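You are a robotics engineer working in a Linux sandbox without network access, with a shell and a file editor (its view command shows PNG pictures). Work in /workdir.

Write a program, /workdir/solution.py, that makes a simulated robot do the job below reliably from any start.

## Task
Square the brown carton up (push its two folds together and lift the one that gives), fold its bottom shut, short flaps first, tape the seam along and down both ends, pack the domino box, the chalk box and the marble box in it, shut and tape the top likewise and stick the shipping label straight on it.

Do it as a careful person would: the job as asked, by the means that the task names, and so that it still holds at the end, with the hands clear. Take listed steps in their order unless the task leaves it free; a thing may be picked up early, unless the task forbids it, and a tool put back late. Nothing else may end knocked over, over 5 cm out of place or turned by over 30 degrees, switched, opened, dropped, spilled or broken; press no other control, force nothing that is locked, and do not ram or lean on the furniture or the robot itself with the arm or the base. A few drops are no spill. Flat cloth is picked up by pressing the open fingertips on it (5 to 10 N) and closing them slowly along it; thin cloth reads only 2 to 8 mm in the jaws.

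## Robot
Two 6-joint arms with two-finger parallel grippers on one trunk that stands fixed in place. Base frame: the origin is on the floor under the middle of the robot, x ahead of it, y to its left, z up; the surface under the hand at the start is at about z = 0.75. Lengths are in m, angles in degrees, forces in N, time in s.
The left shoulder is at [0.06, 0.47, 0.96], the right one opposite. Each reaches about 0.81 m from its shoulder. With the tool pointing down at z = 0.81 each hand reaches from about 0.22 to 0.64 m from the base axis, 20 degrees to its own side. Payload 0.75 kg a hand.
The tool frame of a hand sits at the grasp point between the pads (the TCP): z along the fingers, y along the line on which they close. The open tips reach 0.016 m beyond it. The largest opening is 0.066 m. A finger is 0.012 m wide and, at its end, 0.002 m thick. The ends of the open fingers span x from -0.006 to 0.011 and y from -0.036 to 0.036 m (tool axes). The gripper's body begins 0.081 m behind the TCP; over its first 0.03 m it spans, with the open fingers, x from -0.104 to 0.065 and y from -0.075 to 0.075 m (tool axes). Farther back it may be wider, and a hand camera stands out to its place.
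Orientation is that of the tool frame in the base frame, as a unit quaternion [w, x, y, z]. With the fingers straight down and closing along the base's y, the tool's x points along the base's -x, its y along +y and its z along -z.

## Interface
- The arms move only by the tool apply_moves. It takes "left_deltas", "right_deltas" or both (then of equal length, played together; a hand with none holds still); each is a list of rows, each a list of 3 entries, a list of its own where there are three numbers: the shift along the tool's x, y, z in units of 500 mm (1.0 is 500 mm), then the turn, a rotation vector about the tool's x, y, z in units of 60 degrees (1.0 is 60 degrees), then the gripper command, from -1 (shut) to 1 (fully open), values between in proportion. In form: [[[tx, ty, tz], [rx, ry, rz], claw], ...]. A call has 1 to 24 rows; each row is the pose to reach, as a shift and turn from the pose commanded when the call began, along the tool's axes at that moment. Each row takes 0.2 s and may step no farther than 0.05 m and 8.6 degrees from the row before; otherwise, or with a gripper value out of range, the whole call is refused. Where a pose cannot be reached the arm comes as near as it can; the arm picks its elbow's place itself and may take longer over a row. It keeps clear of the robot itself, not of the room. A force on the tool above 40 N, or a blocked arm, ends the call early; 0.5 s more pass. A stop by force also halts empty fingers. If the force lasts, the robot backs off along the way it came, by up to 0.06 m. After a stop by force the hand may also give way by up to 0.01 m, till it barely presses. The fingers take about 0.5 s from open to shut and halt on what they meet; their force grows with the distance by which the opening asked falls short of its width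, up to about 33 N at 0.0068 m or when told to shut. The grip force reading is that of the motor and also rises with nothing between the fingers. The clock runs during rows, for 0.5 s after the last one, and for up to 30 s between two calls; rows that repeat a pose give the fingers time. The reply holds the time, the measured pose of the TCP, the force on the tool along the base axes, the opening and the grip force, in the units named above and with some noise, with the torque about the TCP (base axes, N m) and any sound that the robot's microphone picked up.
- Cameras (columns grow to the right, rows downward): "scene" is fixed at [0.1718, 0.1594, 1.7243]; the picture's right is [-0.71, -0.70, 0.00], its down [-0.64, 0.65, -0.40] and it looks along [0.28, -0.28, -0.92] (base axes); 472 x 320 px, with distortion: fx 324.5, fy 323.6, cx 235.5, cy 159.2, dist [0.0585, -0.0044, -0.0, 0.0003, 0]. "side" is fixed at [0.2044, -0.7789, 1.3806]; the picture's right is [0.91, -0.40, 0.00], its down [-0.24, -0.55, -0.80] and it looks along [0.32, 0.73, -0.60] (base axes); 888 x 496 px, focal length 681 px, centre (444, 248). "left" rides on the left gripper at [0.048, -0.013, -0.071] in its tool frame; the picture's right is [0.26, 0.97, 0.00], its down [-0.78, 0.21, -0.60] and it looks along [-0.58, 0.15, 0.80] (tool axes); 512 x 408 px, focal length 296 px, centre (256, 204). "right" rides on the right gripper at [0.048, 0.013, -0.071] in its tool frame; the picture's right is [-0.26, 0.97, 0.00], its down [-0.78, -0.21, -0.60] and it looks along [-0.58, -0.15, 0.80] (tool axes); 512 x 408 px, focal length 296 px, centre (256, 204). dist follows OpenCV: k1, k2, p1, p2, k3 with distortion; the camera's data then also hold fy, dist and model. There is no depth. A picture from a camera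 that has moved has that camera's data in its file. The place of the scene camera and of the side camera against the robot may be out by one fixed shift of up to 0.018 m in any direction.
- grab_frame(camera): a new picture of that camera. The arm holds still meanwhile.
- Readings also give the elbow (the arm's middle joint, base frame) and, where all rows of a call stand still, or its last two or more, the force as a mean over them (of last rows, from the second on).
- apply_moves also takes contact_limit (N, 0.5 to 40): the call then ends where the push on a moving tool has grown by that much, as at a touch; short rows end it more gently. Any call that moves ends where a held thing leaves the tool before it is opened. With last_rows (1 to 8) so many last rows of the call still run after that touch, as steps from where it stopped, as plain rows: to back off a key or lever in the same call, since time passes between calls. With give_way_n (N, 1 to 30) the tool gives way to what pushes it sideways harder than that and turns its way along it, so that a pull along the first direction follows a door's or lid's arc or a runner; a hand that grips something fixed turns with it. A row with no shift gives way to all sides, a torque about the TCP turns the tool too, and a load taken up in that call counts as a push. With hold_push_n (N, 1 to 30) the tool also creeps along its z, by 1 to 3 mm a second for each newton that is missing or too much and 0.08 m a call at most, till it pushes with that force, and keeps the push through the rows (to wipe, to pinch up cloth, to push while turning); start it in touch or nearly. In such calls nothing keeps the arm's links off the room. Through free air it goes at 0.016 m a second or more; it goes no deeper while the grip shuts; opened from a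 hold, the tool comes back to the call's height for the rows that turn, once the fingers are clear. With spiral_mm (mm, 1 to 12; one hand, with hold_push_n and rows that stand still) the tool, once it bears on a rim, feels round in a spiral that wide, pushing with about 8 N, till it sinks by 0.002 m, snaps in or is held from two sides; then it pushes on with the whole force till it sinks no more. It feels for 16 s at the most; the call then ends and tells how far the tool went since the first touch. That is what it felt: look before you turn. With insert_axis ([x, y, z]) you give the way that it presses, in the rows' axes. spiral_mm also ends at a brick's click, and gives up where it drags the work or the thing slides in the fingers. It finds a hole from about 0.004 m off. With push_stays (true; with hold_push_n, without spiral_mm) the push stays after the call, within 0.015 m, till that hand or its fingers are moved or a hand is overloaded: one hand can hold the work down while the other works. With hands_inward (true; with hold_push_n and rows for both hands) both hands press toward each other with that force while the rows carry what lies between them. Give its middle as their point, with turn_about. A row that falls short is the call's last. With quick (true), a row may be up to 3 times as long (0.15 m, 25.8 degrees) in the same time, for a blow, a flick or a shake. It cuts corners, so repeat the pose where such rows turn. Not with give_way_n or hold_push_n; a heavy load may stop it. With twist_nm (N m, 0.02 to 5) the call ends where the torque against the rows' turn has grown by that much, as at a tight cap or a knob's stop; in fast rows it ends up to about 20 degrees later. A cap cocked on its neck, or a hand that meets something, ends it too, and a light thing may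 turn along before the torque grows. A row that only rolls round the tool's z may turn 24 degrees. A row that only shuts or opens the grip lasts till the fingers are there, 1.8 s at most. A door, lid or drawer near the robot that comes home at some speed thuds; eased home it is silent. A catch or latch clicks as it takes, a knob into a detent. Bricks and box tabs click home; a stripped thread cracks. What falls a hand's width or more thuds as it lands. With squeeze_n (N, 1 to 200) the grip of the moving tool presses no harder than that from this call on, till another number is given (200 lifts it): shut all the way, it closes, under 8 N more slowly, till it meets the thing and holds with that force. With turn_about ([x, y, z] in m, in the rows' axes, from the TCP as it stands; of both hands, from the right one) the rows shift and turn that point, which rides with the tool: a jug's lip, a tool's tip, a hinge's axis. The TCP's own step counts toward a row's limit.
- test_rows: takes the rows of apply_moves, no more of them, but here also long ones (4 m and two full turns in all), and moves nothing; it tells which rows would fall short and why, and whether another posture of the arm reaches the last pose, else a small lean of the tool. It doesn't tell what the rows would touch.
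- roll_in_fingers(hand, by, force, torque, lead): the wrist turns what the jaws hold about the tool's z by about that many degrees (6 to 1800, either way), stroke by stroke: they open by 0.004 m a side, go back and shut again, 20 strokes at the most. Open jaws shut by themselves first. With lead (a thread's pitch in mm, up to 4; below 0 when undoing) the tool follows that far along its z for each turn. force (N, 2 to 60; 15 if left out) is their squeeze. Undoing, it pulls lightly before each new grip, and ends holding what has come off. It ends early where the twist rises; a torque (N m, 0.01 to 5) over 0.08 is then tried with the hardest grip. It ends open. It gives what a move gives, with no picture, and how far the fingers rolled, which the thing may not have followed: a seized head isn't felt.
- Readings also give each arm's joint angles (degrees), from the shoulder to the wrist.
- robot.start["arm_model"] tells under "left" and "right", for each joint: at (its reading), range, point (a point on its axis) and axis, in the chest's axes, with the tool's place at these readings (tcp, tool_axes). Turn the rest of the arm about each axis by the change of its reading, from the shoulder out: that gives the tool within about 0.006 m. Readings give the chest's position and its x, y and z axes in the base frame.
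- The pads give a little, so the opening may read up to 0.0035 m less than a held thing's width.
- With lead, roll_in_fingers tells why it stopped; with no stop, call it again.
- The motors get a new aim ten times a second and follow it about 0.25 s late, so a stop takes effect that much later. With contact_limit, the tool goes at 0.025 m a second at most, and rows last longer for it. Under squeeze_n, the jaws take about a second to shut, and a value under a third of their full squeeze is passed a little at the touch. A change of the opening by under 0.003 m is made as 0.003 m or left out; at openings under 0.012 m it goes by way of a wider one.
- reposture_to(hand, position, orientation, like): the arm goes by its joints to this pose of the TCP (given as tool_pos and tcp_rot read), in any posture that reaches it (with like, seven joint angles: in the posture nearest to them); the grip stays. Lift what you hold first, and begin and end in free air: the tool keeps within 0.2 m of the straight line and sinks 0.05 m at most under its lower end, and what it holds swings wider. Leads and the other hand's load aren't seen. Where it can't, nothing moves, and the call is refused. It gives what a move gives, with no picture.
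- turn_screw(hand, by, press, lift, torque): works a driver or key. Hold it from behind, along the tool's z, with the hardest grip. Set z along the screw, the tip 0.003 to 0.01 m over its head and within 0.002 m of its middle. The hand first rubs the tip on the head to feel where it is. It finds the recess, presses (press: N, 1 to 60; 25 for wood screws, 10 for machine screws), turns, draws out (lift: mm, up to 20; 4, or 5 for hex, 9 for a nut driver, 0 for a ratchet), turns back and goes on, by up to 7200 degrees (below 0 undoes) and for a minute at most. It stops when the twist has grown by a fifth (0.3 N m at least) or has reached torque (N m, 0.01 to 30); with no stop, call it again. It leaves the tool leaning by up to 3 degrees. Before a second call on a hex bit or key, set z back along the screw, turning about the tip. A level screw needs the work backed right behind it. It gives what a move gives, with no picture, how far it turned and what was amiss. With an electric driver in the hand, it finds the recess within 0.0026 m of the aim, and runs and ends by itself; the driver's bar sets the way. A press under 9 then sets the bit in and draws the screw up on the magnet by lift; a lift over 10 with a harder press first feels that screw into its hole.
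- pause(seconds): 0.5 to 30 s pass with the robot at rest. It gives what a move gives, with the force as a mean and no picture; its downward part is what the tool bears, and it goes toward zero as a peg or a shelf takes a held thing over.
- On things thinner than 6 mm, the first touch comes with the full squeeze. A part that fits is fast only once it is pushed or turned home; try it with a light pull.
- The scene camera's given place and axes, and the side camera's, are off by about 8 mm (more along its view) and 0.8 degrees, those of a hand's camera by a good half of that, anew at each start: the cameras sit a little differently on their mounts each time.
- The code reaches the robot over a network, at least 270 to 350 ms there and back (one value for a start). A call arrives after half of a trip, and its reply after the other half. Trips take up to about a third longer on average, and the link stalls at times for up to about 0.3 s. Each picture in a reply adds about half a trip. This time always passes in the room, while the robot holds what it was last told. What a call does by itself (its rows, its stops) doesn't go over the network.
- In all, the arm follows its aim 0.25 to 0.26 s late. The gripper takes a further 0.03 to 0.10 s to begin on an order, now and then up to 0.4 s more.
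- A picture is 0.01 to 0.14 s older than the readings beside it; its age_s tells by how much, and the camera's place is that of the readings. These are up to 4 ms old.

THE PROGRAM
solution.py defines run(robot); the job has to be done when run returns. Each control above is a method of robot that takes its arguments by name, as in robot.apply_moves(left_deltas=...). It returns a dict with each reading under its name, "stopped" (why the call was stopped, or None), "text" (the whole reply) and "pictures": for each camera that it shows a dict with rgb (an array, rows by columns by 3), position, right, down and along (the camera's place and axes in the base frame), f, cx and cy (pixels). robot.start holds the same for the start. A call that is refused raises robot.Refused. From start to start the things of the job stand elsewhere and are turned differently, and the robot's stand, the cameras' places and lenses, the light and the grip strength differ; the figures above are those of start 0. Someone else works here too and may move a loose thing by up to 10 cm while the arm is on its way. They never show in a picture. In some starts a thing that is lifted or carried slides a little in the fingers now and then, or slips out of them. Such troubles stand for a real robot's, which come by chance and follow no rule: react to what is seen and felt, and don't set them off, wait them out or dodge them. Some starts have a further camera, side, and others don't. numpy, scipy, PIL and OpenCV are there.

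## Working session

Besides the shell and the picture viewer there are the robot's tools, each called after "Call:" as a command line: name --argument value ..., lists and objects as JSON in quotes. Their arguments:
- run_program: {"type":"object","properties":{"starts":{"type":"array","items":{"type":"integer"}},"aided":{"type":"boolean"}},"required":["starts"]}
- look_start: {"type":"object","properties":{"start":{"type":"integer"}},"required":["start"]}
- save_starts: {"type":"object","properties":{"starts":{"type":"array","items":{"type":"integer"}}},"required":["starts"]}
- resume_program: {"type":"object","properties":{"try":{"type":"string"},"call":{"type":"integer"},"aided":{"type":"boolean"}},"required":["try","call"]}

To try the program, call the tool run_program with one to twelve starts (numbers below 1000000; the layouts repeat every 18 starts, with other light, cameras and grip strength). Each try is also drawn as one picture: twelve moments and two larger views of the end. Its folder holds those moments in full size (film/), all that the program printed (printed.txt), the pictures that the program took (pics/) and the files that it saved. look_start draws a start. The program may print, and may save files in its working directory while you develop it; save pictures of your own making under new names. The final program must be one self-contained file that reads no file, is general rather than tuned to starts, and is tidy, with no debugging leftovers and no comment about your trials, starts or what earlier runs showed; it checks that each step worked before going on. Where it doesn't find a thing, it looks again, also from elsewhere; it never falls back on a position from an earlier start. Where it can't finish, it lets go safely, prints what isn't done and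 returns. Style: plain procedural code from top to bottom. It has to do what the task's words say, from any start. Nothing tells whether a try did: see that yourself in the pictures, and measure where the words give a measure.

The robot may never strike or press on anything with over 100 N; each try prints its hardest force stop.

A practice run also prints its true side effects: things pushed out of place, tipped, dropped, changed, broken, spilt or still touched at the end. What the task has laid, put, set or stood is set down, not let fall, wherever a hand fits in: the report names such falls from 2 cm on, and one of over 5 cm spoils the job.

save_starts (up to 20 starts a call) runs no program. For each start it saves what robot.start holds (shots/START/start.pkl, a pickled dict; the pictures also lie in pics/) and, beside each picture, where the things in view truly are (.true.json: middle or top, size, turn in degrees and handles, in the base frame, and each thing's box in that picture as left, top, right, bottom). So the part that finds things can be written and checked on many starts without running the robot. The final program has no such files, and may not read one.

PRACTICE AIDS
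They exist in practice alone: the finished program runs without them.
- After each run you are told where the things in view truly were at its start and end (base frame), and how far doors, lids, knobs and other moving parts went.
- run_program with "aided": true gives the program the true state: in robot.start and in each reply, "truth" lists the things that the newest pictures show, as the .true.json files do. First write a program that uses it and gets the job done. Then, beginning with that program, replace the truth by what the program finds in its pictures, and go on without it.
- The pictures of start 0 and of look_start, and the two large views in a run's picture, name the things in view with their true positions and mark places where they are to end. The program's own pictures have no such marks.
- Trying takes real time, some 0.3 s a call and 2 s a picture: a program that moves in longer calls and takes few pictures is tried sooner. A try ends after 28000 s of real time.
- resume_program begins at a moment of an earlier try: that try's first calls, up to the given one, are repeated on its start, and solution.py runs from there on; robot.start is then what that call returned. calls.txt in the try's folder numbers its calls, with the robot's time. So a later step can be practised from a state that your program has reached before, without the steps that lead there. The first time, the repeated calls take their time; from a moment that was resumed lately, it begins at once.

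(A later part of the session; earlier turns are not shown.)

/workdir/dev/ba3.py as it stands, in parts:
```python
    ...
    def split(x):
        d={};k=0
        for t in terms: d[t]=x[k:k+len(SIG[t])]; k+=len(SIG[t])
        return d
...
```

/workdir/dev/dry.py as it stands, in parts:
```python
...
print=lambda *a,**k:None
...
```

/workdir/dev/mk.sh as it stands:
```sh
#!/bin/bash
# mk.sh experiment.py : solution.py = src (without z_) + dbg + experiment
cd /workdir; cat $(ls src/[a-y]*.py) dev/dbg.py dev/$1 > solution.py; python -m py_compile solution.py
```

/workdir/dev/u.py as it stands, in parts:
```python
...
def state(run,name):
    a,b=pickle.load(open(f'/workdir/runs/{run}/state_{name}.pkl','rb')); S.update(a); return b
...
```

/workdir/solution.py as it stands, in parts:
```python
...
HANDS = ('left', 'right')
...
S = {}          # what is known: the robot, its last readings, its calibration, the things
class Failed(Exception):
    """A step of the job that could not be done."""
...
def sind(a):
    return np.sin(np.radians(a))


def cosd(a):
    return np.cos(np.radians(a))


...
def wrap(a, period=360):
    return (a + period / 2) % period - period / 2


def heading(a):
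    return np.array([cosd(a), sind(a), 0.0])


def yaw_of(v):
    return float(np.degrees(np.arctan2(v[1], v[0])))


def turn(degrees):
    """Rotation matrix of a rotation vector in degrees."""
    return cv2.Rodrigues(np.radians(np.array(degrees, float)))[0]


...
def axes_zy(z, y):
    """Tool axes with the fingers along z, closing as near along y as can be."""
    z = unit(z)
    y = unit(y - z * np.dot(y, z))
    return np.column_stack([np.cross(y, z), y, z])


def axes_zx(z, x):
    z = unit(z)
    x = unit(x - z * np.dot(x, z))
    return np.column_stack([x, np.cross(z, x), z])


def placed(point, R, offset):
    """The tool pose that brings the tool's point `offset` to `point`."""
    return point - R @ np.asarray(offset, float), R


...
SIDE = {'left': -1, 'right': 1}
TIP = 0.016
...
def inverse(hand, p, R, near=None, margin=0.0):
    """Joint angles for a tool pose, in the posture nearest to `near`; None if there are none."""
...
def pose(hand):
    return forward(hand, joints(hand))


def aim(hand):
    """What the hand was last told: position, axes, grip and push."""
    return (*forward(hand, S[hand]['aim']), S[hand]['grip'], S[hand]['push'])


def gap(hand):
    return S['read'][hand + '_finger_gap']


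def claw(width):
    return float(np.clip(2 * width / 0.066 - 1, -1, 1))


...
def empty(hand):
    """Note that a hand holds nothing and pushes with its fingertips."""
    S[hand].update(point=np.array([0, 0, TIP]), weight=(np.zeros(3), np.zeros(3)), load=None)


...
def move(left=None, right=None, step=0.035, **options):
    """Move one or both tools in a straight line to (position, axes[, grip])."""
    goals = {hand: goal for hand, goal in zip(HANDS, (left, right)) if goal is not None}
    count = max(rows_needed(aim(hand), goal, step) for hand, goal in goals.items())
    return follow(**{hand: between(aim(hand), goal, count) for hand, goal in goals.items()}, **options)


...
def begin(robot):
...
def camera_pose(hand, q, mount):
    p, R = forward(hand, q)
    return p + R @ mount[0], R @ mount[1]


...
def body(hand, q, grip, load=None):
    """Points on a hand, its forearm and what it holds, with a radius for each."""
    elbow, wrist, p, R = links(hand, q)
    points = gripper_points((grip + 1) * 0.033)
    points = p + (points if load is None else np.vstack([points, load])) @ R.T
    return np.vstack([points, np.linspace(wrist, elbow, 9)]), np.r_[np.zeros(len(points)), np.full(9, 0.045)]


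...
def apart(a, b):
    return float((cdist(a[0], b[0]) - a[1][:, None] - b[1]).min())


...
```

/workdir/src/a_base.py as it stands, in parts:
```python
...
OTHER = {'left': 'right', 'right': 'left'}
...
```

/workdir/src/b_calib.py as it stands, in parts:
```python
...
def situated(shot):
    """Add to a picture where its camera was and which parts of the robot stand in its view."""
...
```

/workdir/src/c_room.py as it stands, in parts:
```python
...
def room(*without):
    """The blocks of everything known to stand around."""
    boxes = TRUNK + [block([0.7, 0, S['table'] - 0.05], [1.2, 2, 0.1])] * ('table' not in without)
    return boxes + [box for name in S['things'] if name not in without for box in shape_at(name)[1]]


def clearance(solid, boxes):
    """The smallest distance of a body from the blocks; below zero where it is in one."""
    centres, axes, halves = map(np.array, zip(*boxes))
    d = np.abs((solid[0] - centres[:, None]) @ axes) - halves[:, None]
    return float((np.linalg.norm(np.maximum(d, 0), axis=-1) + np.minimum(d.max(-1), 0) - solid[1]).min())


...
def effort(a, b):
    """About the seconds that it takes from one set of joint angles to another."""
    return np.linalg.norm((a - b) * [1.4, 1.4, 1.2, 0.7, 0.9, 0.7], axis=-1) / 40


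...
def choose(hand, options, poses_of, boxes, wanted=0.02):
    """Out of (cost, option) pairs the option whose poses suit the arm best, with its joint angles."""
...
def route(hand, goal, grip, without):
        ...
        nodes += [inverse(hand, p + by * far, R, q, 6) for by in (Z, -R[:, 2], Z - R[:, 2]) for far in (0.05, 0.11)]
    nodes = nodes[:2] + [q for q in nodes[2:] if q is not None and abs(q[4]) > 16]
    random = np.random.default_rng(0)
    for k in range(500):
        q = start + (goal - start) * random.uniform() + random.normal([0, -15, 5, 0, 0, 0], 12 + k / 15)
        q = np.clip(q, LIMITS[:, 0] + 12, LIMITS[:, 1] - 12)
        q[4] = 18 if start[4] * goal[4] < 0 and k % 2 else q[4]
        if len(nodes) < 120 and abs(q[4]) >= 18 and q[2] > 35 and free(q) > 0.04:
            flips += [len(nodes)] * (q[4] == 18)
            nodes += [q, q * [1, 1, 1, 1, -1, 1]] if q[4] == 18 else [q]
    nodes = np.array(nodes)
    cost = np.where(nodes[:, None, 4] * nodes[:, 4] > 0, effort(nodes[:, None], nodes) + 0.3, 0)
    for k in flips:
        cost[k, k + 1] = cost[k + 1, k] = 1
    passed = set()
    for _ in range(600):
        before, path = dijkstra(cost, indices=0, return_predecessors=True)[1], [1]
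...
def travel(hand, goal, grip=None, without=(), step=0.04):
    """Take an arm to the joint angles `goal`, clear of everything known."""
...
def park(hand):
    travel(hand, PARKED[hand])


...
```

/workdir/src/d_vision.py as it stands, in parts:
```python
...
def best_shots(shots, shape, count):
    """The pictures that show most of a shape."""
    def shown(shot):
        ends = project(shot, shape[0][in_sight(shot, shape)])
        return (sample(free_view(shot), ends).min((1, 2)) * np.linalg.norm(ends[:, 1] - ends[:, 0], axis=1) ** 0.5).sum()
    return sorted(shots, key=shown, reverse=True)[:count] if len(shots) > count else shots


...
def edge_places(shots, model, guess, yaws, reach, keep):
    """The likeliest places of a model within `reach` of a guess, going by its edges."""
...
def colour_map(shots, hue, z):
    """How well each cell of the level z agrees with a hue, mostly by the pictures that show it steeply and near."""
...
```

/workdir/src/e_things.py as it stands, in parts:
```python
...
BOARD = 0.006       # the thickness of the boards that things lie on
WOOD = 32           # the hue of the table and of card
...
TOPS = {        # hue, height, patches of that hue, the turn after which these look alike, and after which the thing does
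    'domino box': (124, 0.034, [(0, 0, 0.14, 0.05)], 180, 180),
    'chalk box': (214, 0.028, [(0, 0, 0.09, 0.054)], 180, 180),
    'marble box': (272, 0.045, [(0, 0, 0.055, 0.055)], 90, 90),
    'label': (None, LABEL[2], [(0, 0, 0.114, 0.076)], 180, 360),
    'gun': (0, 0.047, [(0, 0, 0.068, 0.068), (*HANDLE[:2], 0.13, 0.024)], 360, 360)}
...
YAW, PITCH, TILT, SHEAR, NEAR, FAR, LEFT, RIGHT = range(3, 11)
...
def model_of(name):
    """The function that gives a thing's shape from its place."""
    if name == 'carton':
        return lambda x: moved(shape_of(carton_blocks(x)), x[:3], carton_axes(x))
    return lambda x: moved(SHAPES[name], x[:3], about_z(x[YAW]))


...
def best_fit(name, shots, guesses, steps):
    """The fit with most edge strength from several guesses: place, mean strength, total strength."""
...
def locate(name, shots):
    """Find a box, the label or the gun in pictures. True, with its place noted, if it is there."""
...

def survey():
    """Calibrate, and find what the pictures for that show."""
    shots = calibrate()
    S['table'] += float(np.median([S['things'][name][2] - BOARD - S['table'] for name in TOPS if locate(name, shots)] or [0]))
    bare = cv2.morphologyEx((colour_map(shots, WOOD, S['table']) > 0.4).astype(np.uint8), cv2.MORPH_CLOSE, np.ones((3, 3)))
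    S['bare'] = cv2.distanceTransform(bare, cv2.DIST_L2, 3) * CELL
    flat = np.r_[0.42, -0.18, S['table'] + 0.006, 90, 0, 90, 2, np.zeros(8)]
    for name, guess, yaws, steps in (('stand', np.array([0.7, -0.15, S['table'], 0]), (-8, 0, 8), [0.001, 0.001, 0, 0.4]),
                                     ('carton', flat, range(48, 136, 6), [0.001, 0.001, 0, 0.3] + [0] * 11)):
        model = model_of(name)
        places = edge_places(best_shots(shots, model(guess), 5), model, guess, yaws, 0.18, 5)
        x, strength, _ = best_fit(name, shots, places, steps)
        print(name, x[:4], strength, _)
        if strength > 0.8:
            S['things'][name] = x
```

```bash
cd /workdir && python - <<'E'
p='/workdir/src/e_things.py'; s=open(p).read()
s=s[:s.index("def survey():")].rstrip()+'\n'
open(p,'w').write(s)
E
cat > src/f_look.py <<'E'


# ---------------------------------------------------------------- looking

def look(hand, point, far=0.3, lean=30, side=None, without=()):
    """A picture of a point from about `far`, `lean` degrees from straight above it, if given toward `side`."""
    other, boxes = body(OTHER[hand], joints(OTHER[hand])), room(*without)
    mount_p, mount_R = S[hand]['mount']
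    options = []
    for slant in range(0, 81, 16):
        for azimuth in range(0, 360 if slant else 1, 30):
            way = heading(azimuth) * sind(slant) + Z * cosd(slant)
            sight = np.linspace(point + way * 0.1, point + way * far, 8)
            price = ((slant - lean) / 30) ** 2 + (0 if side is None else 2 * (1 - heading(azimuth) @ side))
            price += 3 * (apart((sight, np.zeros(8)), other) < 0.05) + 3 * (clearance((sight, 0), boxes) < 0.01)
            for roll in range(0, 360, 40):
                R = axes_zy(-way, heading(roll)) @ turn(X * -12) @ mount_R.T
                for scale in (1, 0.8):
                    target = point + way * far * scale - R @ mount_p, R, 1.0
                    q = inverse(hand, *target[:2], near=S[hand]['aim'], margin=8)
                    if q is not None and apart(body(hand, q, 1.0), other) > 0.05:
                        options.append((price + 3 * (1 - scale) + 0.1 * effort(q, S[hand]['aim']), target))
    _, way = choose(hand, options, lambda target: [target], boxes, 0.04)
    travel(hand, way[0], 1.0)
    return still_picture(hand)


def still_picture(hand):
    """A picture once the arm has come to rest."""
    call('pause', seconds=0.5)
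    return picture(hand)


def find(name):
    """Look for a box, the label or the gun: first where it was last seen, then all over the table."""
    hand = 'right' if name == 'gun' else 'left'
    places = [(hand, S['things'].pop(name)[:3] + Z * 0.04)] if name in S['things'] else []
    places += [(h, np.array([x, -SIDE[h] * y, S['table'] + 0.04])) for h in (hand, OTHER[hand])
               for x, y in ((0.45, 0.35), (0.45, 0.6), (0.45, 0.1), (0.3, 0.3), (0.6, 0.3))]
    shots = []
    for hand, point in places:
        shots.append(look(hand, point, 0.3, 10))
        if locate(name, shots):
            shots.append(look(hand, S['things'][name][:3] + Z * 0.04, 0.24, 20))
            if locate(name, shots[-2:]):
                return
            del S['things'][name]
    raise Failed(f'the {name} was not found')


def find_large(name, shots, guess, yaws, steps):
    """Find the flat carton or the stand by their edges, with more pictures if need be."""
    model = model_of(name)
    for hand in (*HANDS, None):
        places = edge_places(best_shots(shots, model(guess), 5), model, guess, yaws, 0.18, 5)
        x, strength, total = best_fit(name, shots, places, steps)
        print(name, x[:4], strength, total)
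        if strength > 0.8 and total > 150:
            S['things'][name] = x
            return
        if hand:
            shots = shots + [look(hand, guess[:3] + Z * 0.05, 0.4)]
    raise Failed(f'the {name} was not found')


def survey():
    """Calibrate the arms and find all things of the job, and the bare part of the table."""
    shots = calibrate()
    S['table'] += float(np.median([S['things'][name][2] - BOARD - S['table'] for name in TOPS if locate(name, shots)] or [0]))
    bare = cv2.morphologyEx((colour_map(shots, WOOD, S['table']) > 0.4).astype(np.uint8), cv2.MORPH_CLOSE, np.ones((3, 3)))
    S['bare'] = cv2.distanceTransform(bare, cv2.DIST_L2, 3) * CELL
    find_large('stand', shots, np.array([0.7, -0.15, S['table'], 0]), (-8, 0, 8), [0.001, 0.001, 0, 0.4])
    find_large('carton', shots, np.r_[0.42, -0.18, S['table'] + 0.006, 90, 0, 90, 2, np.zeros(8)], range(48, 136, 6),
               [0.001, 0.001, 0, 0.3] + [0] * 11)
    for name in TOPS:
        if name not in S['things']:
            find(name)
E
python - <<'E'
p='/workdir/dev/dbg.py'; s=open(p).read()
open('/workdir/dev/dbg_old.py','w').write(s)
E
cat > dev/dbg.py <<'E'


# ---- dev only
import pickle, os, time, traceback
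np.set_printoptions(precision=4, suppress=True, linewidth=170)
DBG={'n':0,'T':{},'now':{},'quiet':False}
START=int(os.getcwd().split('start')[-1]) if 'start' in os.getcwd() else -1
def A(*v): return np.array(v,float)
_call=call; _picture=picture
def call(name,**kw):
    r=_call(name,**kw); DBG['n']+=1
    if r.get('truth'):
        DBG['now']={t['name']:t for t in r['truth']}; DBG['T'].update(DBG['now'])
    if 'time' in r:
        extra=[l for l in r['text'].split('\n') if not l.startswith(('time','left_','right_','chest','left joints','right joints','stops so far'))]
        if extra and not DBG['quiet']: print('   >>',DBG['n'],[e[:150] for e in extra])
        with open('trace.txt','a') as f:
            where='>'.join(x.name for x in traceback.extract_stack()[:-1] if x.filename.endswith('solution.py') and x.name not in('run','play','follow','<module>','call'))
            f.write('%d t=%.0f %s %s | %s\n'%(DBG['n'],r['time'],where,' '.join('%s %s e%s F%s g%.1f'%(h[0].upper(),np.round(pose(h)[0]*1000).astype(int),np.round((pose(h)[0]-aim(h)[0])*1000).astype(int),np.round(r[h+'_wrist_force']).astype(int),gap(h)*1000) for h in HANDS if h+'_deltas' in kw),ctext()))
    return r
def picture(hand):
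    s=_picture(hand); s['n']=DBG['n']; pickle.dump(dict(s,truth=DBG.get('now'),things=dict(S['things'])),open('shot_%03d.pkl'%DBG['n'],'wb')); return s
def mark(name):
    print('MARK',name,'call',DBG['n'],'t %.0f cpu %.0f'%(S['read']['time'],time.process_time())); pickle.dump(({k:v for k,v in S.items() if k!='robot'},DBG),open(f'state_{name}.pkl','wb'))
def resume(robot,run,name):
    a,b=pickle.load(open(f'/workdir/runs/{run}/state_{name}.pkl','rb')); S.update(a); DBG.update(b); S['robot']=robot
def ctruth(T=None):
    """front wall centre, axes (u,v,w), theta, flaps from whatever truth parts are listed"""
    T=T or DBG['now']; P={n[13:]:t for n,t in T.items() if n.startswith('brown carton ') and 'pivot' in t}
    w=[P[n]['now'] for n in('left wall','right wall') if n in P]+[180-P[n]['now'] for n in('back wall',) if n in P]
    t=w[0] if w else DBG.get('theta',90); DBG['theta']=t
    e=A(-cosd(t),0,sind(t)); n=A(sind(t),0,cosd(t)); a=A(.11,0,.0015); b=A(-.11,0,.0015); U,V=X,Y
    M={'left wall':(a+.15*e,-V),'right wall':(b,-V),'back wall':(b+.15*e,-V)}
    for end,s in(('bottom',-1),('top',1)):
        M[f'front {end} flap']=(s*.0505*V,-s*U); M[f'back {end} flap']=(b+.15*e+A(.11,0,.00175)+s*.0505*V,s*U)
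        M[f'left {end} flap']=(a+.075*e+n*.00175+s*.047*V,-s*e); M[f'right {end} flap']=(b+.075*e-n*.00175+s*.047*V,s*e)
    ks=[k for k in P if k in M]
    if len(ks)<2: return None
    F=A(1,-1,1); m=np.array([M[k][0]*F for k in ks]); d=np.array([P[k]['pivot'] for k in ks])
    H=(d-d.mean(0)).T@(m-m.mean(0))+0.01*sum(np.outer(P[k]['axis'],M[k][1]*F) for k in ks)
    Uu,_,Vt=np.linalg.svd(H); R=Uu@np.diag([1,1,np.linalg.det(Uu@Vt)])@Vt
    return d.mean(0)-R@m.mean(0),R*F,t,{''.join(x[0] if x not in('back','bottom') else x[:2] for x in k.split()[:2]):P[k]['now'] for k in ks if 'flap' in k}
def ctext(T=None):
    c=ctruth(T)
    if c is None: return ''
    O,R,t,f=c; mid=O+R@A(-.075*cosd(t),0,.075*sind(t)+.0015)
    return 'C%s y%.1f up%s th%.0f %s'%(np.round(mid*1000).astype(int),wrap(yaw_of(R[:,0] if abs(R[2,0])<.7 else R[:,2]),180),np.round(np.degrees(np.arcsin(R[2]))).astype(int),t,' '.join('%s=%.0f'%kv for kv in sorted(f.items()) if abs(kv[1])>2))
def side(): call('grab_frame',camera='side')
def scene(): call('grab_frame',camera='scene')
E
cat > dev/e43.py <<'E'
def run(robot):
    begin(robot); survey(); mark('survey')
    T=DBG['T']
    print('table %.4f'%S['table'],{n[:3]:np.round(x[:4]*[1000,1000,1000,1]).astype(int).tolist() for n,x in S['things'].items()})
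    for h in HANDS: park(h)
    x=S['things']['carton']; u=heading(x[YAW]); out=[]
    for h,du in(('left',0.17),('right',-0.17)):
        def tip(z,lean): 
            return (*placed(x[:3]*[1,1,0]+u*du+Z*(S['table']+z),axes_zx(-Z*cosd(lean)+SIDE[h]*u*sind(lean),u),(-0.003 if h=='left' else 0.008,0,TIP)),claw(0.03))
        lean,way=choose(h,[((l-12)/20,l) for l in(12,20,28,36)],lambda l:[tip(0.05,l),tip(0.01,l)],room('carton','table'))
        travel(h,way[0],claw(0.03)); move(**{h:tip(0.016,lean)},step=0.01); move(**{h:tip(0.002,lean)},step=0.003,hold=1)
        out.append((lean,round(1000*(pose(h)[0]-tip(0,lean)[0])[2],1))); move(**{h:tip(0.06,lean)})
    print('touch',out)
E
dev/mk.sh e43.py; cat dev/dry.py | head -3 >/dev/null
cat > /tmp/t3.py <<'E'
exec(open('/workdir/dev/u.py').read())
import time
b=state(f'009_start1','cal'); S['things']={}; S['table']=.75
for h in HANDS: empty(h)
sv=S['survey']
for i,s in enumerate(sv): s['other']=sv[i^1]['q']; situated(s)
calibrate=lambda: sv
survey()
def joints(h): return S[h]['aim']
def swing_joints(h,way,grip=None,step=0): print(h,np.round(way).astype(int).tolist()); S[h]['aim']=way[-1]; return True
still_picture=lambda h:None
for h,p,far,lean in(('left',A(.4,-.1,.9),.3,30),('right',A(.4,-.1,.9),.3,30),('right',A(.45,-.6,.8),.3,10),('left',A(.5,.3,.8),.24,20)):
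    t=time.time(); look(h,p,far,lean); print(time.time()-t,camera_pose(h,S[h]['aim'],S[h]['mount'])[0])
t=time.time(); travel('right',A(0,-12,105,-85,-40,88)); print(time.time()-t)
t=time.time(); park('right'); park('left'); print(time.time()-t)
E
python /tmp/t3.py
```

```text
stand [ 0.587  -0.1638  0.7486  0.0428] 2.376326047018705 469.2040303339441
carton [ 0.3635 -0.087   0.7546 89.9638] 1.2702191153610103 1599.6940616365823
left [[71, 18, 72, -34, 64, -87]]
0.12773656845092773 [0.3205 0.0377 1.1544]
right [[21, -13, 116, 53, 59, 54]]
0.1712205410003662 [ 0.3205 -0.2377  1.1544]
right [[-23, -8, 112, 17, 61, 74]]
0.22164440155029297 [ 0.4087 -0.5284  1.0884]
left [[44, 29, 81, -39, 84, -82]]
0.21450209617614746 [0.4669 0.2427 1.0307]Traceback (most recent call last):
  File "/tmp/t3.py", line 14, in <module>
    t=time.time(); travel('right',A(0,-12,105,-85,-40,88)); print(time.time()-t)
                   ~~~~~~^^^^^^^^^^^^^^^^^^^^^^^^^^^^^^^^^
  File "<string>", line 160, in travel
  File "<string>", line 135, in route
TypeError: can't multiply sequence by non-int of type 'numpy.bool'
```

```bash
cd /workdir && sed -i 's/flips += \[len(nodes)\] \* (q\[4\] == 18)/flips += [len(nodes)] if q[4] == 18 else []/' src/c_room.py && python /tmp/t3.py | tail -5 && dev/mk.sh e43.py
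```

```text
right [[1, -14, 106, -42, 18, 76], [1, -14, 106, -42, -18, 76], [0, -12, 105, -85, -40, 88]]
0.07908821105957031
right [[12, -7, 122, -54, -18, 43], [12, -7, 122, -54, 18, 43], [25, -25, 125, 0, 75, 20]]
left [[25, -25, 125, 0, 75, 20]]
0.11008286476135254
```

Call:
run_program --starts '[2,3,4,5,6,8]' --aided true

```text
start 2: the program crashed; ended at 80 s after 40 calls; force stops 0; side effects: none; picture: runs/060_start2/film.png
truly, at the start (base frame, m): brown carton middle [0.44, -0.13, 0.752], turned -105.0 degrees; domino box middle [0.317, 0.127, 0.773], turned -94.0 degrees; brown carton inside top [0.397, -0.118, 0.828], turned -105.0 degrees; chalk box middle [0.407, 0.101, 0.77], turned -87.0 degrees; marble box middle [0.414, 0.21, 0.778], turned -83.0 degrees; shipping label middle [0.532, 0.123, 0.831], turned -91.0 degrees; brown carton front bottom flap middle [0.354, -0.106, 0.752], turned to 0.0 degrees (shut 90.0, open 0.0); brown carton left bottom flap middle [0.367, -0.073, 0.758], turned to 0.0 degrees (shut 90.0, open 0.0); brown carton back bottom flap middle [0.314, -0.251, 0.761], turned to 0.0 degrees (shut 90.0, open 0.0); brown carton left wall middle [0.449, -0.096, 0.758], turned to 2.0 degrees (shut 90.0, open 0.0); black packing board middle [0.433, 0.16, 0.753], turned -91.0 degrees; brown carton back wall middle [0.4, -0.274, 0.761], turned to 178.0 degrees (shut 90.0, open 0.0); brown carton left top flap middle [0.531, -0.118, 0.758], turned to 0.0 degrees (shut 90.0, open 0.0); brown carton front top flap middle [0.525, -0.153, 0.752], turned to 0.0 degrees (shut 90.0, open 0.0); label feeder middle [0.558, 0.123, 0.793], turned -91.0 degrees; brown carton back top flap middle [0.486, -0.298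, 0.761], turned to 0.0 degrees (shut 90.0, open 0.0)
truly, at the end (base frame, m): brown carton middle [0.44, -0.13, 0.752], turned -105.0 degrees; domino box middle [0.317, 0.127, 0.773], turned -94.0 degrees; brown carton inside top [0.397, -0.118, 0.828], turned -105.0 degrees; chalk box middle [0.407, 0.101, 0.77], turned -87.0 degrees; marble box middle [0.414, 0.21, 0.778], turned -83.0 degrees; shipping label middle [0.532, 0.123, 0.831], turned -91.0 degrees; brown carton right bottom flap middle [0.309, -0.286, 0.754], turned to -0.0 degrees (shut 90.0, open 0.0); brown carton back bottom flap middle [0.314, -0.251, 0.761], turned to 0.0 degrees (shut 90.0, open 0.0); brown carton back wall middle [0.4, -0.274, 0.761], turned to 178.0 degrees (shut 90.0, open 0.0); red tape gun middle [0.419, -0.539, 0.785], turned 11.0 degrees; brown carton back top flap middle [0.486, -0.298, 0.761], turned to 0.0 degrees (shut 90.0, open 0.0); green side board middle [0.42, -0.553, 0.753], turned -89.0 degrees; black packing board middle [0.433, 0.16, 0.753], turned -91.0 degrees; brown carton front bottom flap middle [0.354, -0.106, 0.752], turned to 0.0 degrees (shut 90.0, open 0.0); brown carton left bottom flap middle [0.367, -0.073, 0.758], turned to 0.0 degrees (shut 90.0, open 0.0); brown carton left wall middle [0.449, -0.096, 0.758], turned to 2.0 degrees (shut 90.0, open 0.0)
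truly, parts that move: brown carton front bottom flap turns from 90 (shut) to 0 (open) degrees: 0 at the start, 0 to 0 on the way, 0 at the end; brown carton left bottom flap turns from 90 (shut) to 0 (open) degrees: 0 at the start, 0 to 0 on the way, 0 at the end; brown carton back bottom flap turns from 90 (shut) to 0 (open) degrees: 0 at the start, 0 to 0 on the way, 0 at the end; brown carton left wall turns from 90 (shut) to 0 (open) degrees: 2 at the start, 2 to 2 on the way, 2 at the end; brown carton back wall turns from 90 (shut) to 0 (open) degrees: 178 at the start, 178 to 178 on the way, 178 at the end; brown carton left top flap turns from 90 (shut) to 0 (open) degrees: 0 at the start, 0 to 0 on the way, 0 at the end; brown carton front top flap turns from 90 (shut) to 0 (open) degrees: 0 at the start, 0 to 0 on the way, 0 at the end; brown carton back top flap turns from 90 (shut) to 0 (open) degrees: 0 at the start, 0 to 0 on the way, 0 at the end
stand [ 0.6707 -0.2068  0.7543  3.7271] 2.0655290379304323 428.4290635266432
carton [ 0.4241 -0.2042  0.7603 74.9174] 1.215837297887313 1236.1532753038289
MARK survey call 38 t 53 cpu 20
table 0.7543 {'dom': [323, 126, 759, 86], 'cha': [412, 99, 760, 93], 'mar': [419, 209, 760, 6], 'lab': [536, 122, 763, -1], 'gun': [461, -520, 761, 10], 'sta': [671, -207, 754, 4], 'car': [424, -204, 760, 75]}
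Traceback (most recent call last):
  File "solution.py", line 1084, in run
    lean,way=choose(h,[((l-12)/20,l) for l in(12,20,28,36)],lambda l:[tip(0.05,l),tip(0.01,l)],room('carton','table'))
             ~~~~~~^^^^^^^^^^^^^^^^^^^^^^^^^^^^^^^^^^^^^^^^^^^^^^^^^^^^^^^^^^^^^^^^^^^^^^^^^^^^^^^^^^^^^^^^^^^^^^^^^^^
  File "solution.py", line 585, in choose
    raise Failed(f'the {hand} arm has no room or no reach')
<run_path>.Failed: the left arm has no room or no reach

start 3: the program ran to its end; ended at 98 s after 48 calls; force stops 0; side effects: none; picture: runs/060_start3/film.png
truly, at the start (base frame, m): domino box middle [0.393, 0.176, 0.773], turned -86.0 degrees; brown carton inside top [0.384, -0.052, 0.828], turned -98.0 degrees; chalk box middle [0.485, 0.162, 0.77], turned -79.0 degrees; marble box middle [0.477, 0.272, 0.778], turned -75.0 degrees; shipping label middle [0.606, 0.201, 0.831], turned -83.0 degrees; brown carton back bottom flap middle [0.32, -0.194, 0.761], turned to 0.0 degrees (shut 90.0, open 0.0); brown carton front bottom flap middle [0.341, -0.046, 0.752], turned to 0.0 degrees (shut 90.0, open 0.0); black packing board middle [0.503, 0.224, 0.753], turned -83.0 degrees; brown carton left bottom flap middle [0.349, -0.011, 0.758], turned to 0.0 degrees (shut 90.0, open 0.0); brown carton back wall middle [0.408, -0.206, 0.761], turned to 178.0 degrees (shut 90.0, open 0.0); brown carton right bottom flap middle [0.319, -0.229, 0.754], turned to -0.0 degrees (shut 90.0, open 0.0); brown carton left wall middle [0.433, -0.023, 0.758], turned to 2.0 degrees (shut 90.0, open 0.0); brown carton right wall middle [0.403, -0.241, 0.754], turned to 2.0 degrees (shut 90.0, open 0.0); label feeder middle [0.632, 0.204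, 0.793], turned -83.0 degrees; brown carton back top flap middle [0.496, -0.218, 0.761], turned to 0.0 degrees (shut 90.0, open 0.0); brown carton front top flap middle [0.517, -0.07, 0.752], turned to 0.0 degrees (shut 90.0, open 0.0)
truly, at the end (base frame, m): brown carton middle [0.429, -0.057, 0.752], turned -98.0 degrees; domino box middle [0.393, 0.176, 0.773], turned -86.0 degrees; brown carton inside top [0.385, -0.051, 0.828], turned -98.0 degrees; chalk box middle [0.485, 0.162, 0.77], turned -79.0 degrees; marble box middle [0.477, 0.272, 0.778], turned -75.0 degrees; shipping label middle [0.606, 0.201, 0.831], turned -83.0 degrees; brown carton left wall middle [0.434, -0.022, 0.758], turned to 2.0 degrees (shut 90.0, open 0.0); brown carton right wall middle [0.404, -0.24, 0.754], turned to 2.0 degrees (shut 90.0, open 0.0); brown carton back wall middle [0.409, -0.205, 0.761], turned to 178.0 degrees (shut 90.0, open 0.0); brown carton left top flap middle [0.518, -0.034, 0.758], turned to 0.0 degrees (shut 90.0, open 0.0); brown carton right bottom flap middle [0.32, -0.229, 0.754], turned to 0.0 degrees (shut 90.0, open 0.0); brown carton left bottom flap middle [0.35, -0.011, 0.758], turned to 0.0 degrees (shut 90.0, open 0.0); brown carton right top flap middle [0.488, -0.252, 0.754], turned to 0.0 degrees (shut 90.0, open 0.0); brown carton front top flap middle [0.517, -0.069, 0.752], turned to 0.0 degrees (shut 90.0, open 0.0); brown carton back bottom flap middle [0.321, -0.193, 0.761], turned to 0.0 degrees (shut 90.0, open 0.0); brown carton back top flap middle [0.497, -0.218, 0.761], turned to 0.0 degrees (shut 90.0, open 0.0)
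truly, parts that move: brown carton back bottom flap turns from 90 (shut) to 0 (open) degrees: 0 at the start, 0 to 0 on the way, 0 at the end; brown carton front bottom flap turns from 90 (shut) to 0 (open) degrees: 0 at the start, 0 to 0 on the way, 0 at the end; brown carton left bottom flap turns from 90 (shut) to 0 (open) degrees: 0 at the start, 0 to 0 on the way, 0 at the end; brown carton back wall turns from 90 (shut) to 0 (open) degrees: 178 at the start, 178 to 178 on the way, 178 at the end; brown carton right bottom flap turns from 90 (shut) to 0 (open) degrees: -0 at the start, -0 to -0 on the way, 0 at the end; brown carton left wall turns from 90 (shut) to 0 (open) degrees: 2 at the start, 2 to 2 on the way, 2 at the end; brown carton right wall turns from 90 (shut) to 0 (open) degrees: 2 at the start, 2 to 2 on the way, 2 at the end; brown carton back top flap turns from 90 (shut) to 0 (open) degrees: 0 at the start, 0 to 0 on the way, 0 at the end
stand [ 0.6925 -0.2191  0.7516 -0.9765] 2.474288092753709 617.3893379228273
carton [ 0.4222 -0.1381  0.7576 81.1553] 1.1369842569088364 1242.1476386996778
MARK survey call 38 t 54 cpu 18
table 0.7516 {'dom': [400, 173, 757, 93], 'cha': [492, 157, 758, 100], 'mar': [486, 267, 758, 13], 'lab': [612, 194, 760, 6], 'gun': [495, -446, 757, 9], 'sta': [693, -219, 752, -1], 'car': [422, -138, 758, 81]}
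touch [(12, np.float64(10.3)), (12, np.float64(9.1))]

start 4: the program crashed; ended at 80 s after 40 calls; force stops 0; side effects: none; picture: runs/060_start4/film.png
truly, at the start (base frame, m): brown carton middle [0.46, -0.139, 0.752], turned -122.0 degrees; domino box middle [0.402, 0.13, 0.773], turned -86.0 degrees; brown carton inside top [0.422, -0.116, 0.828], turned -122.0 degrees; chalk box middle [0.494, 0.117, 0.77], turned -79.0 degrees; marble box middle [0.486, 0.226, 0.778], turned -75.0 degrees; shipping label middle [0.615, 0.157, 0.831], turned -83.0 degrees; black packing board middle [0.512, 0.179, 0.753], turned -83.0 degrees; brown carton back bottom flap middle [0.305, -0.22, 0.761], turned to 0.0 degrees (shut 90.0, open 0.0); brown carton front bottom flap middle [0.384, -0.092, 0.752], turned to 0.0 degrees (shut 90.0, open 0.0); brown carton left bottom flap middle [0.406, -0.064, 0.758], turned to 0.0 degrees (shut 90.0, open 0.0); brown carton back wall middle [0.381, -0.266, 0.761], turned to 178.0 degrees (shut 90.0, open 0.0); label feeder middle [0.641, 0.16, 0.793], turned -83.0 degrees; brown carton left wall middle [0.478, -0.109, 0.758], turned to 2.0 degrees (shut 90.0, open 0.0); brown carton back top flap middle [0.456, -0.313, 0.761], turned to 0.0 degrees (shut 90.0, open 0.0); brown carton front top flap middle [0.535, -0.186, 0.752], turned to 0.0 degrees (shut 90.0, open 0.0); brown carton left top flap middle [0.55, -0.154, 0.758], turned to 0.0 degrees (shut 90.0, open 0.0)
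truly, at the end (base frame, m): brown carton middle [0.46, -0.139, 0.752], turned -122.0 degrees; domino box middle [0.402, 0.13, 0.773], turned -86.0 degrees; brown carton inside top [0.422, -0.116, 0.828], turned -122.0 degrees; chalk box middle [0.494, 0.117, 0.77], turned -79.0 degrees; marble box middle [0.486, 0.226, 0.778], turned -75.0 degrees; shipping label middle [0.615, 0.157, 0.831], turned -83.0 degrees; brown carton right wall middle [0.362, -0.296, 0.754], turned to 2.0 degrees (shut 90.0, open 0.0); brown carton right bottom flap middle [0.29, -0.252, 0.754], turned to -0.0 degrees (shut 90.0, open 0.0); brown carton back wall middle [0.381, -0.266, 0.761], turned to 178.0 degrees (shut 90.0, open 0.0); brown carton back bottom flap middle [0.305, -0.22, 0.761], turned to 0.0 degrees (shut 90.0, open 0.0); brown carton right top flap middle [0.434, -0.341, 0.754], turned to -0.0 degrees (shut 90.0, open 0.0); brown carton back top flap middle [0.456, -0.313, 0.761], turned to 0.0 degrees (shut 90.0, open 0.0); red tape gun middle [0.465, -0.552, 0.785], turned 10.0 degrees; green side board middle [0.466, -0.566, 0.753], turned -90.0 degrees; black packing board middle [0.512, 0.179, 0.753], turned -83.0 degrees; brown carton front bottom flap middle [0.384, -0.092, 0.752], turned to 0.0 degrees (shut 90.0, open 0.0)
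truly, parts that move: brown carton back bottom flap turns from 90 (shut) to 0 (open) degrees: 0 at the start, 0 to 0 on the way, 0 at the end; brown carton front bottom flap turns from 90 (shut) to 0 (open) degrees: 0 at the start, 0 to 0 on the way, 0 at the end; brown carton left bottom flap turns from 90 (shut) to 0 (open) degrees: 0 at the start, 0 to 0 on the way, 0 at the end; brown carton back wall turns from 90 (shut) to 0 (open) degrees: 178 at the start, 178 to 178 on the way, 178 at the end; brown carton left wall turns from 90 (shut) to 0 (open) degrees: 2 at the start, 2 to 2 on the way, 2 at the end; brown carton back top flap turns from 90 (shut) to 0 (open) degrees: 0 at the start, 0 to 0 on the way, 0 at the end; brown carton front top flap turns from 90 (shut) to 0 (open) degrees: 0 at the start, 0 to 0 on the way, 0 at the end; brown carton left top flap turns from 90 (shut) to 0 (open) degrees: 0 at the start, 0 to 0 on the way, 0 at the end
stand [ 0.7085 -0.2197  0.7538 -0.6463] 2.168160634478656 534.5726683094142
carton [ 0.4277 -0.1984  0.7598 58.9188] 1.2118793255840012 1267.2961834804614
MARK survey call 38 t 51 cpu 21
table 0.7538 {'dom': [408, 133, 759, 95], 'cha': [500, 121, 760, 102], 'mar': [490, 230, 760, 15], 'lab': [619, 163, 762, 7], 'gun': [512, -531, 762, 12], 'sta': [708, -220, 754, -1], 'car': [428, -198, 760, 59]}
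Traceback (most recent call last):
  File "solution.py", line 1084, in run
    lean,way=choose(h,[((l-12)/20,l) for l in(12,20,28,36)],lambda l:[tip(0.05,l),tip(0.01,l)],room('carton','table'))
             ~~~~~~^^^^^^^^^^^^^^^^^^^^^^^^^^^^^^^^^^^^^^^^^^^^^^^^^^^^^^^^^^^^^^^^^^^^^^^^^^^^^^^^^^^^^^^^^^^^^^^^^^^
  File "solution.py", line 585, in choose
    raise Failed(f'the {hand} arm has no room or no reach')
<run_path>.Failed: the left arm has no room or no reach

start 5: the program ran to its end; ended at 118 s after 54 calls; force stops 0; side effects: none; picture: runs/060_start5/film.png
truly, at the start (base frame, m): brown carton middle [0.494, -0.171, 0.752], turned -60.0 degrees; domino box middle [0.432, 0.07, 0.773], turned -87.0 degrees; brown carton inside top [0.455, -0.193, 0.828], turned -60.0 degrees; chalk box middle [0.524, 0.055, 0.77], turned -80.0 degrees; marble box middle [0.517, 0.164, 0.778], turned -76.0 degrees; shipping label middle [0.645, 0.093, 0.831], turned -84.0 degrees; brown carton front bottom flap middle [0.417, -0.215, 0.752], turned to 0.0 degrees (shut 90.0, open 0.0); brown carton left bottom flap middle [0.403, -0.183, 0.758], turned to 0.0 degrees (shut 90.0, open 0.0); brown carton back bottom flap middle [0.492, -0.345, 0.761], turned to 0.0 degrees (shut 90.0, open 0.0); brown carton left wall middle [0.477, -0.14, 0.758], turned to 2.0 degrees (shut 90.0, open 0.0); brown carton right bottom flap middle [0.513, -0.374, 0.754], turned to -0.0 degrees (shut 90.0, open 0.0); brown carton back wall middle [0.569, -0.301, 0.761], turned to 178.0 degrees (shut 90.0, open 0.0); brown carton left top flap middle [0.55, -0.098, 0.758], turned to 0.0 degrees (shut 90.0, open 0.0); brown carton front top flap middle [0.571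, -0.127, 0.752], turned to 0.0 degrees (shut 90.0, open 0.0); black packing board middle [0.542, 0.117, 0.753], turned -84.0 degrees; brown carton back top flap middle [0.646, -0.256, 0.761], turned to 0.0 degrees (shut 90.0, open 0.0)
truly, at the end (base frame, m): brown carton middle [0.497, -0.173, 0.752], turned -60.0 degrees; domino box middle [0.432, 0.07, 0.773], turned -87.0 degrees; brown carton inside top [0.458, -0.195, 0.828], turned -60.0 degrees; chalk box middle [0.524, 0.055, 0.77], turned -80.0 degrees; marble box middle [0.517, 0.164, 0.778], turned -76.0 degrees; shipping label middle [0.645, 0.093, 0.831], turned -84.0 degrees; brown carton left wall middle [0.479, -0.142, 0.758], turned to 2.0 degrees (shut 90.0, open 0.0); brown carton back wall middle [0.571, -0.303, 0.761], turned to 178.0 degrees (shut 90.0, open 0.0); brown carton left bottom flap middle [0.406, -0.184, 0.758], turned to 0.0 degrees (shut 90.0, open 0.0); brown carton right bottom flap middle [0.514, -0.376, 0.754], turned to 0.0 degrees (shut 90.0, open 0.0); brown carton left top flap middle [0.553, -0.1, 0.758], turned to 0.0 degrees (shut 90.0, open 0.0); brown carton back bottom flap middle [0.493, -0.347, 0.761], turned to 0.0 degrees (shut 90.0, open 0.0); brown carton back top flap middle [0.648, -0.26, 0.761], turned to 0.0 degrees (shut 90.0, open 0.0); brown carton front bottom flap middle [0.419, -0.217, 0.752], turned to 0.0 degrees (shut 90.0, open 0.0); brown carton front top flap middle [0.574, -0.129, 0.752], turned to 0.0 degrees (shut 90.0, open 0.0); carton leaflet middle [0.848, -0.311, 0.883], turned -86.0 degrees
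truly, parts that move: brown carton front bottom flap turns from 90 (shut) to 0 (open) degrees: 0 at the start, 0 to 0 on the way, 0 at the end; brown carton left bottom flap turns from 90 (shut) to 0 (open) degrees: 0 at the start, 0 to 0 on the way, 0 at the end; brown carton back bottom flap turns from 90 (shut) to 0 (open) degrees: 0 at the start, 0 to 0 on the way, 0 at the end; brown carton left wall turns from 90 (shut) to 0 (open) degrees: 2 at the start, 2 to 2 on the way, 2 at the end; brown carton right bottom flap turns from 90 (shut) to 0 (open) degrees: -0 at the start, -0 to -0 on the way, 0 at the end; brown carton back wall turns from 90 (shut) to 0 (open) degrees: 178 at the start, 178 to 178 on the way, 178 at the end; brown carton left top flap turns from 90 (shut) to 0 (open) degrees: 0 at the start, 0 to 0 on the way, 0 at the end; brown carton front top flap turns from 90 (shut) to 0 (open) degrees: 0 at the start, 0 to 0 on the way, 0 at the end
stand [ 0.7511 -0.3156  0.7524  5.2795] 2.225662776402862 558.4389975705795
carton [ 0.3464 -0.0419  0.7584 59.7896] 0.4426711929087066 444.6417037623039
carton [ 0.3558 -0.0478  0.7584 91.4312] 0.6688035424682423 708.6884219539415
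carton [  0.5255  -0.2361   0.7584 120.5027] 1.1237915144765536 1279.1734207920194
MARK survey call 44 t 87 cpu 33
table 0.7524 {'dom': [424, 72, 758, 94], 'cha': [516, 58, 759, 101], 'mar': [508, 168, 759, 14], 'lab': [637, 96, 758, 7], 'gun': [561, -637, 756, 369], 'sta': [751, -316, 752, 5], 'car': [525, -236, 758, 121]}
touch [(28, np.float64(13.7)), (12, np.float64(9.2))]

start 6: the program ran to its end; ended at 97 s after 48 calls; force stops 0; side effects: none; picture: runs/060_start6/film.png
truly, at the start (base frame, m): brown carton middle [0.438, -0.065, 0.752], turned -86.0 degrees; domino box middle [0.583, 0.37, 0.773], turned 103.0 degrees; brown carton inside top [0.393, -0.068, 0.828], turned -86.0 degrees; chalk box middle [0.489, 0.37, 0.77], turned 110.0 degrees; marble box middle [0.514, 0.262, 0.778], turned 114.0 degrees; shipping label middle [0.375, 0.312, 0.831], turned 106.0 degrees; brown carton left bottom flap middle [0.351, -0.036, 0.758], turned to 0.0 degrees (shut 90.0, open 0.0); brown carton front bottom flap middle [0.349, -0.071, 0.752], turned to 0.0 degrees (shut 90.0, open 0.0); brown carton left wall middle [0.435, -0.03, 0.758], turned to 2.0 degrees (shut 90.0, open 0.0); label feeder middle [0.35, 0.305, 0.793], turned 106.0 degrees; brown carton back bottom flap middle [0.36, -0.221, 0.761], turned to 0.0 degrees (shut 90.0, open 0.0); brown carton back wall middle [0.448, -0.215, 0.761], turned to 178.0 degrees (shut 90.0, open 0.0); brown carton left top flap middle [0.52, -0.024, 0.758], turned to 0.0 degrees (shut 90.0, open 0.0); brown carton front top flap middle [0.526, -0.059, 0.752], turned to 0.0 degrees (shut 90.0, open 0.0); brown carton back top flap middle [0.537, -0.209, 0.761], turned to 0.0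 degrees (shut 90.0, open 0.0); black packing board middle [0.481, 0.305, 0.753], turned 106.0 degrees
truly, at the end (base frame, m): brown carton middle [0.44, -0.067, 0.752], turned -87.0 degrees; domino box middle [0.583, 0.37, 0.773], turned 103.0 degrees; brown carton inside top [0.396, -0.069, 0.828], turned -87.0 degrees; chalk box middle [0.489, 0.37, 0.77], turned 110.0 degrees; marble box middle [0.514, 0.262, 0.778], turned 114.0 degrees; shipping label middle [0.375, 0.312, 0.831], turned 106.0 degrees; brown carton left wall middle [0.438, -0.032, 0.758], turned to 2.0 degrees (shut 90.0, open 0.0); brown carton back wall middle [0.448, -0.216, 0.761], turned to 178.0 degrees (shut 90.0, open 0.0); brown carton left bottom flap middle [0.354, -0.036, 0.758], turned to 0.0 degrees (shut 90.0, open 0.0); brown carton left top flap middle [0.523, -0.027, 0.758], turned to 0.0 degrees (shut 90.0, open 0.0); red tape gun middle [0.419, -0.461, 0.785], turned 14.0 degrees; brown carton back top flap middle [0.537, -0.212, 0.761], turned to 0.0 degrees (shut 90.0, open 0.0); brown carton back bottom flap middle [0.36, -0.221, 0.761], turned to 0.0 degrees (shut 90.0, open 0.0); brown carton front bottom flap middle [0.352, -0.071, 0.752], turned to 0.0 degrees (shut 90.0, open 0.0); brown carton front top flap middle [0.529, -0.062, 0.752], turned to 0.0 degrees (shut 90.0, open 0.0); green side board middle [0.421, -0.475, 0.753], turned -86.0 degrees
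truly, parts that move: brown carton left bottom flap turns from 90 (shut) to 0 (open) degrees: 0 at the start, 0 to 0 on the way, 0 at the end; brown carton front bottom flap turns from 90 (shut) to 0 (open) degrees: 0 at the start, 0 to 0 on the way, 0 at the end; brown carton left wall turns from 90 (shut) to 0 (open) degrees: 2 at the start, 2 to 2 on the way, 2 at the end; brown carton back bottom flap turns from 90 (shut) to 0 (open) degrees: 0 at the start, 0 to 0 on the way, 0 at the end; brown carton back wall turns from 90 (shut) to 0 (open) degrees: 178 at the start, 178 to 178 on the way, 178 at the end; brown carton left top flap turns from 90 (shut) to 0 (open) degrees: 0 at the start, 0 to 0 on the way, 0 at the end; brown carton front top flap turns from 90 (shut) to 0 (open) degrees: 0 at the start, 0 to 0 on the way, 0 at the end; brown carton back top flap turns from 90 (shut) to 0 (open) degrees: 0 at the start, 0 to 0 on the way, 0 at the end
stand [ 0.6606 -0.0956  0.752   1.7715] 2.2714267093985825 425.47802813145535
carton [ 0.4498 -0.132   0.758  94.9278] 1.2463754116505381 1363.4455531025906
MARK survey call 38 t 52 cpu 21
table 0.7520 {'dom': [581, 380, 756, 104], 'cha': [486, 377, 759, 111], 'mar': [513, 271, 757, 24], 'lab': [373, 318, 758, 197], 'gun': [463, -434, 759, 15], 'sta': [661, -96, 752, 2], 'car': [450, -132, 758, 95]}
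touch [(12, np.float64(8.8)), (12, np.float64(9.7))]

start 8: the program ran to its end; ended at 101 s after 48 calls; force stops 0; side effects: none; picture: runs/060_start8/film.png
truly, at the start (base frame, m): domino box middle [0.37, 0.245, 0.773], turned -92.0 degrees; brown carton inside top [0.444, -0.028, 0.828], turned -107.0 degrees; chalk box middle [0.46, 0.221, 0.77], turned -85.0 degrees; marble box middle [0.464, 0.331, 0.778], turned -81.0 degrees; shipping label middle [0.585, 0.247, 0.831], turned -89.0 degrees; brown carton back bottom flap middle [0.357, -0.158, 0.761], turned to 0.0 degrees (shut 90.0, open 0.0); brown carton front bottom flap middle [0.401, -0.015, 0.752], turned to 0.0 degrees (shut 90.0, open 0.0); brown carton right bottom flap middle [0.351, -0.193, 0.754], turned to -0.0 degrees (shut 90.0, open 0.0); brown carton left bottom flap middle [0.415, 0.018, 0.758], turned to 0.0 degrees (shut 90.0, open 0.0); brown carton back wall middle [0.442, -0.184, 0.761], turned to 178.0 degrees (shut 90.0, open 0.0); brown carton right wall middle [0.432, -0.218, 0.754], turned to 2.0 degrees (shut 90.0, open 0.0); brown carton left wall middle [0.497, -0.007, 0.758], turned to 2.0 degrees (shut 90.0, open 0.0); black packing board middle [0.485, 0.281, 0.753], turned -89.0 degrees; brown carton back top flap middle [0.527, -0.21, 0.761], turned to 0.0 degrees (shut 90.0, open 0.0); brown carton front top flap middle [0.571, -0.067, 0.752], turned to 0.0 degrees (shut 90.0, open 0.0); brown carton right top flap middle [0.513, -0.243, 0.754], turned to -0.0 degrees (shut 90.0, open 0.0)
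truly, at the end (base frame, m): brown carton middle [0.488, -0.042, 0.752], turned -108.0 degrees; domino box middle [0.37, 0.245, 0.773], turned -92.0 degrees; brown carton inside top [0.446, -0.028, 0.828], turned -108.0 degrees; chalk box middle [0.46, 0.221, 0.77], turned -85.0 degrees; marble box middle [0.464, 0.331, 0.778], turned -81.0 degrees; shipping label middle [0.585, 0.247, 0.831], turned -89.0 degrees; brown carton right wall middle [0.431, -0.218, 0.754], turned to 2.0 degrees (shut 90.0, open 0.0); brown carton left wall middle [0.499, -0.008, 0.758], turned to 2.0 degrees (shut 90.0, open 0.0); brown carton back wall middle [0.442, -0.184, 0.761], turned to 178.0 degrees (shut 90.0, open 0.0); brown carton right top flap middle [0.512, -0.244, 0.754], turned to 0.0 degrees (shut 90.0, open 0.0); brown carton left bottom flap middle [0.418, 0.018, 0.758], turned to 0.0 degrees (shut 90.0, open 0.0); brown carton right bottom flap middle [0.351, -0.191, 0.754], turned to 0.0 degrees (shut 90.0, open 0.0); brown carton left top flap middle [0.58, -0.034, 0.758], turned to 0.0 degrees (shut 90.0, open 0.0); brown carton back top flap middle [0.527, -0.211, 0.761], turned to 0.0 degrees (shut 90.0, open 0.0); brown carton back bottom flap middle [0.358, -0.157, 0.761], turned to 0.0 degrees (shut 90.0, open 0.0); brown carton front bottom flap middle [0.404, -0.014, 0.752], turned to 0.0 degrees (shut 90.0, open 0.0)
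truly, parts that move: brown carton back bottom flap turns from 90 (shut) to 0 (open) degrees: 0 at the start, 0 to 0 on the way, 0 at the end; brown carton front bottom flap turns from 90 (shut) to 0 (open) degrees: 0 at the start, 0 to 0 on the way, 0 at the end; brown carton right bottom flap turns from 90 (shut) to 0 (open) degrees: -0 at the start, -0 to -0 on the way, 0 at the end; brown carton left bottom flap turns from 90 (shut) to 0 (open) degrees: 0 at the start, 0 to 0 on the way, 0 at the end; brown carton back wall turns from 90 (shut) to 0 (open) degrees: 178 at the start, 178 to 178 on the way, 178 at the end; brown carton right wall turns from 90 (shut) to 0 (open) degrees: 2 at the start, 2 to 2 on the way, 2 at the end; brown carton left wall turns from 90 (shut) to 0 (open) degrees: 2 at the start, 2 to 2 on the way, 2 at the end; brown carton back top flap turns from 90 (shut) to 0 (open) degrees: 0 at the start, 0 to 0 on the way, 0 at the end
stand [ 0.7085 -0.1221  0.7508  4.6139] 2.320534612199957 466.3372312596633
carton [ 0.463  -0.1123  0.7568 73.4198] 1.2814238247963001 1424.8765069004896
MARK survey call 38 t 53 cpu 23
table 0.7508 {'dom': [366, 244, 757, 88], 'cha': [457, 221, 757, 95], 'mar': [461, 331, 757, 9], 'lab': [581, 248, 758, 1], 'gun': [502, -425, 758, 8], 'sta': [709, -122, 751, 5], 'car': [463, -112, 757, 73]}
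touch [(20, np.float64(11.5)), (12, np.float64(9.4))]
```

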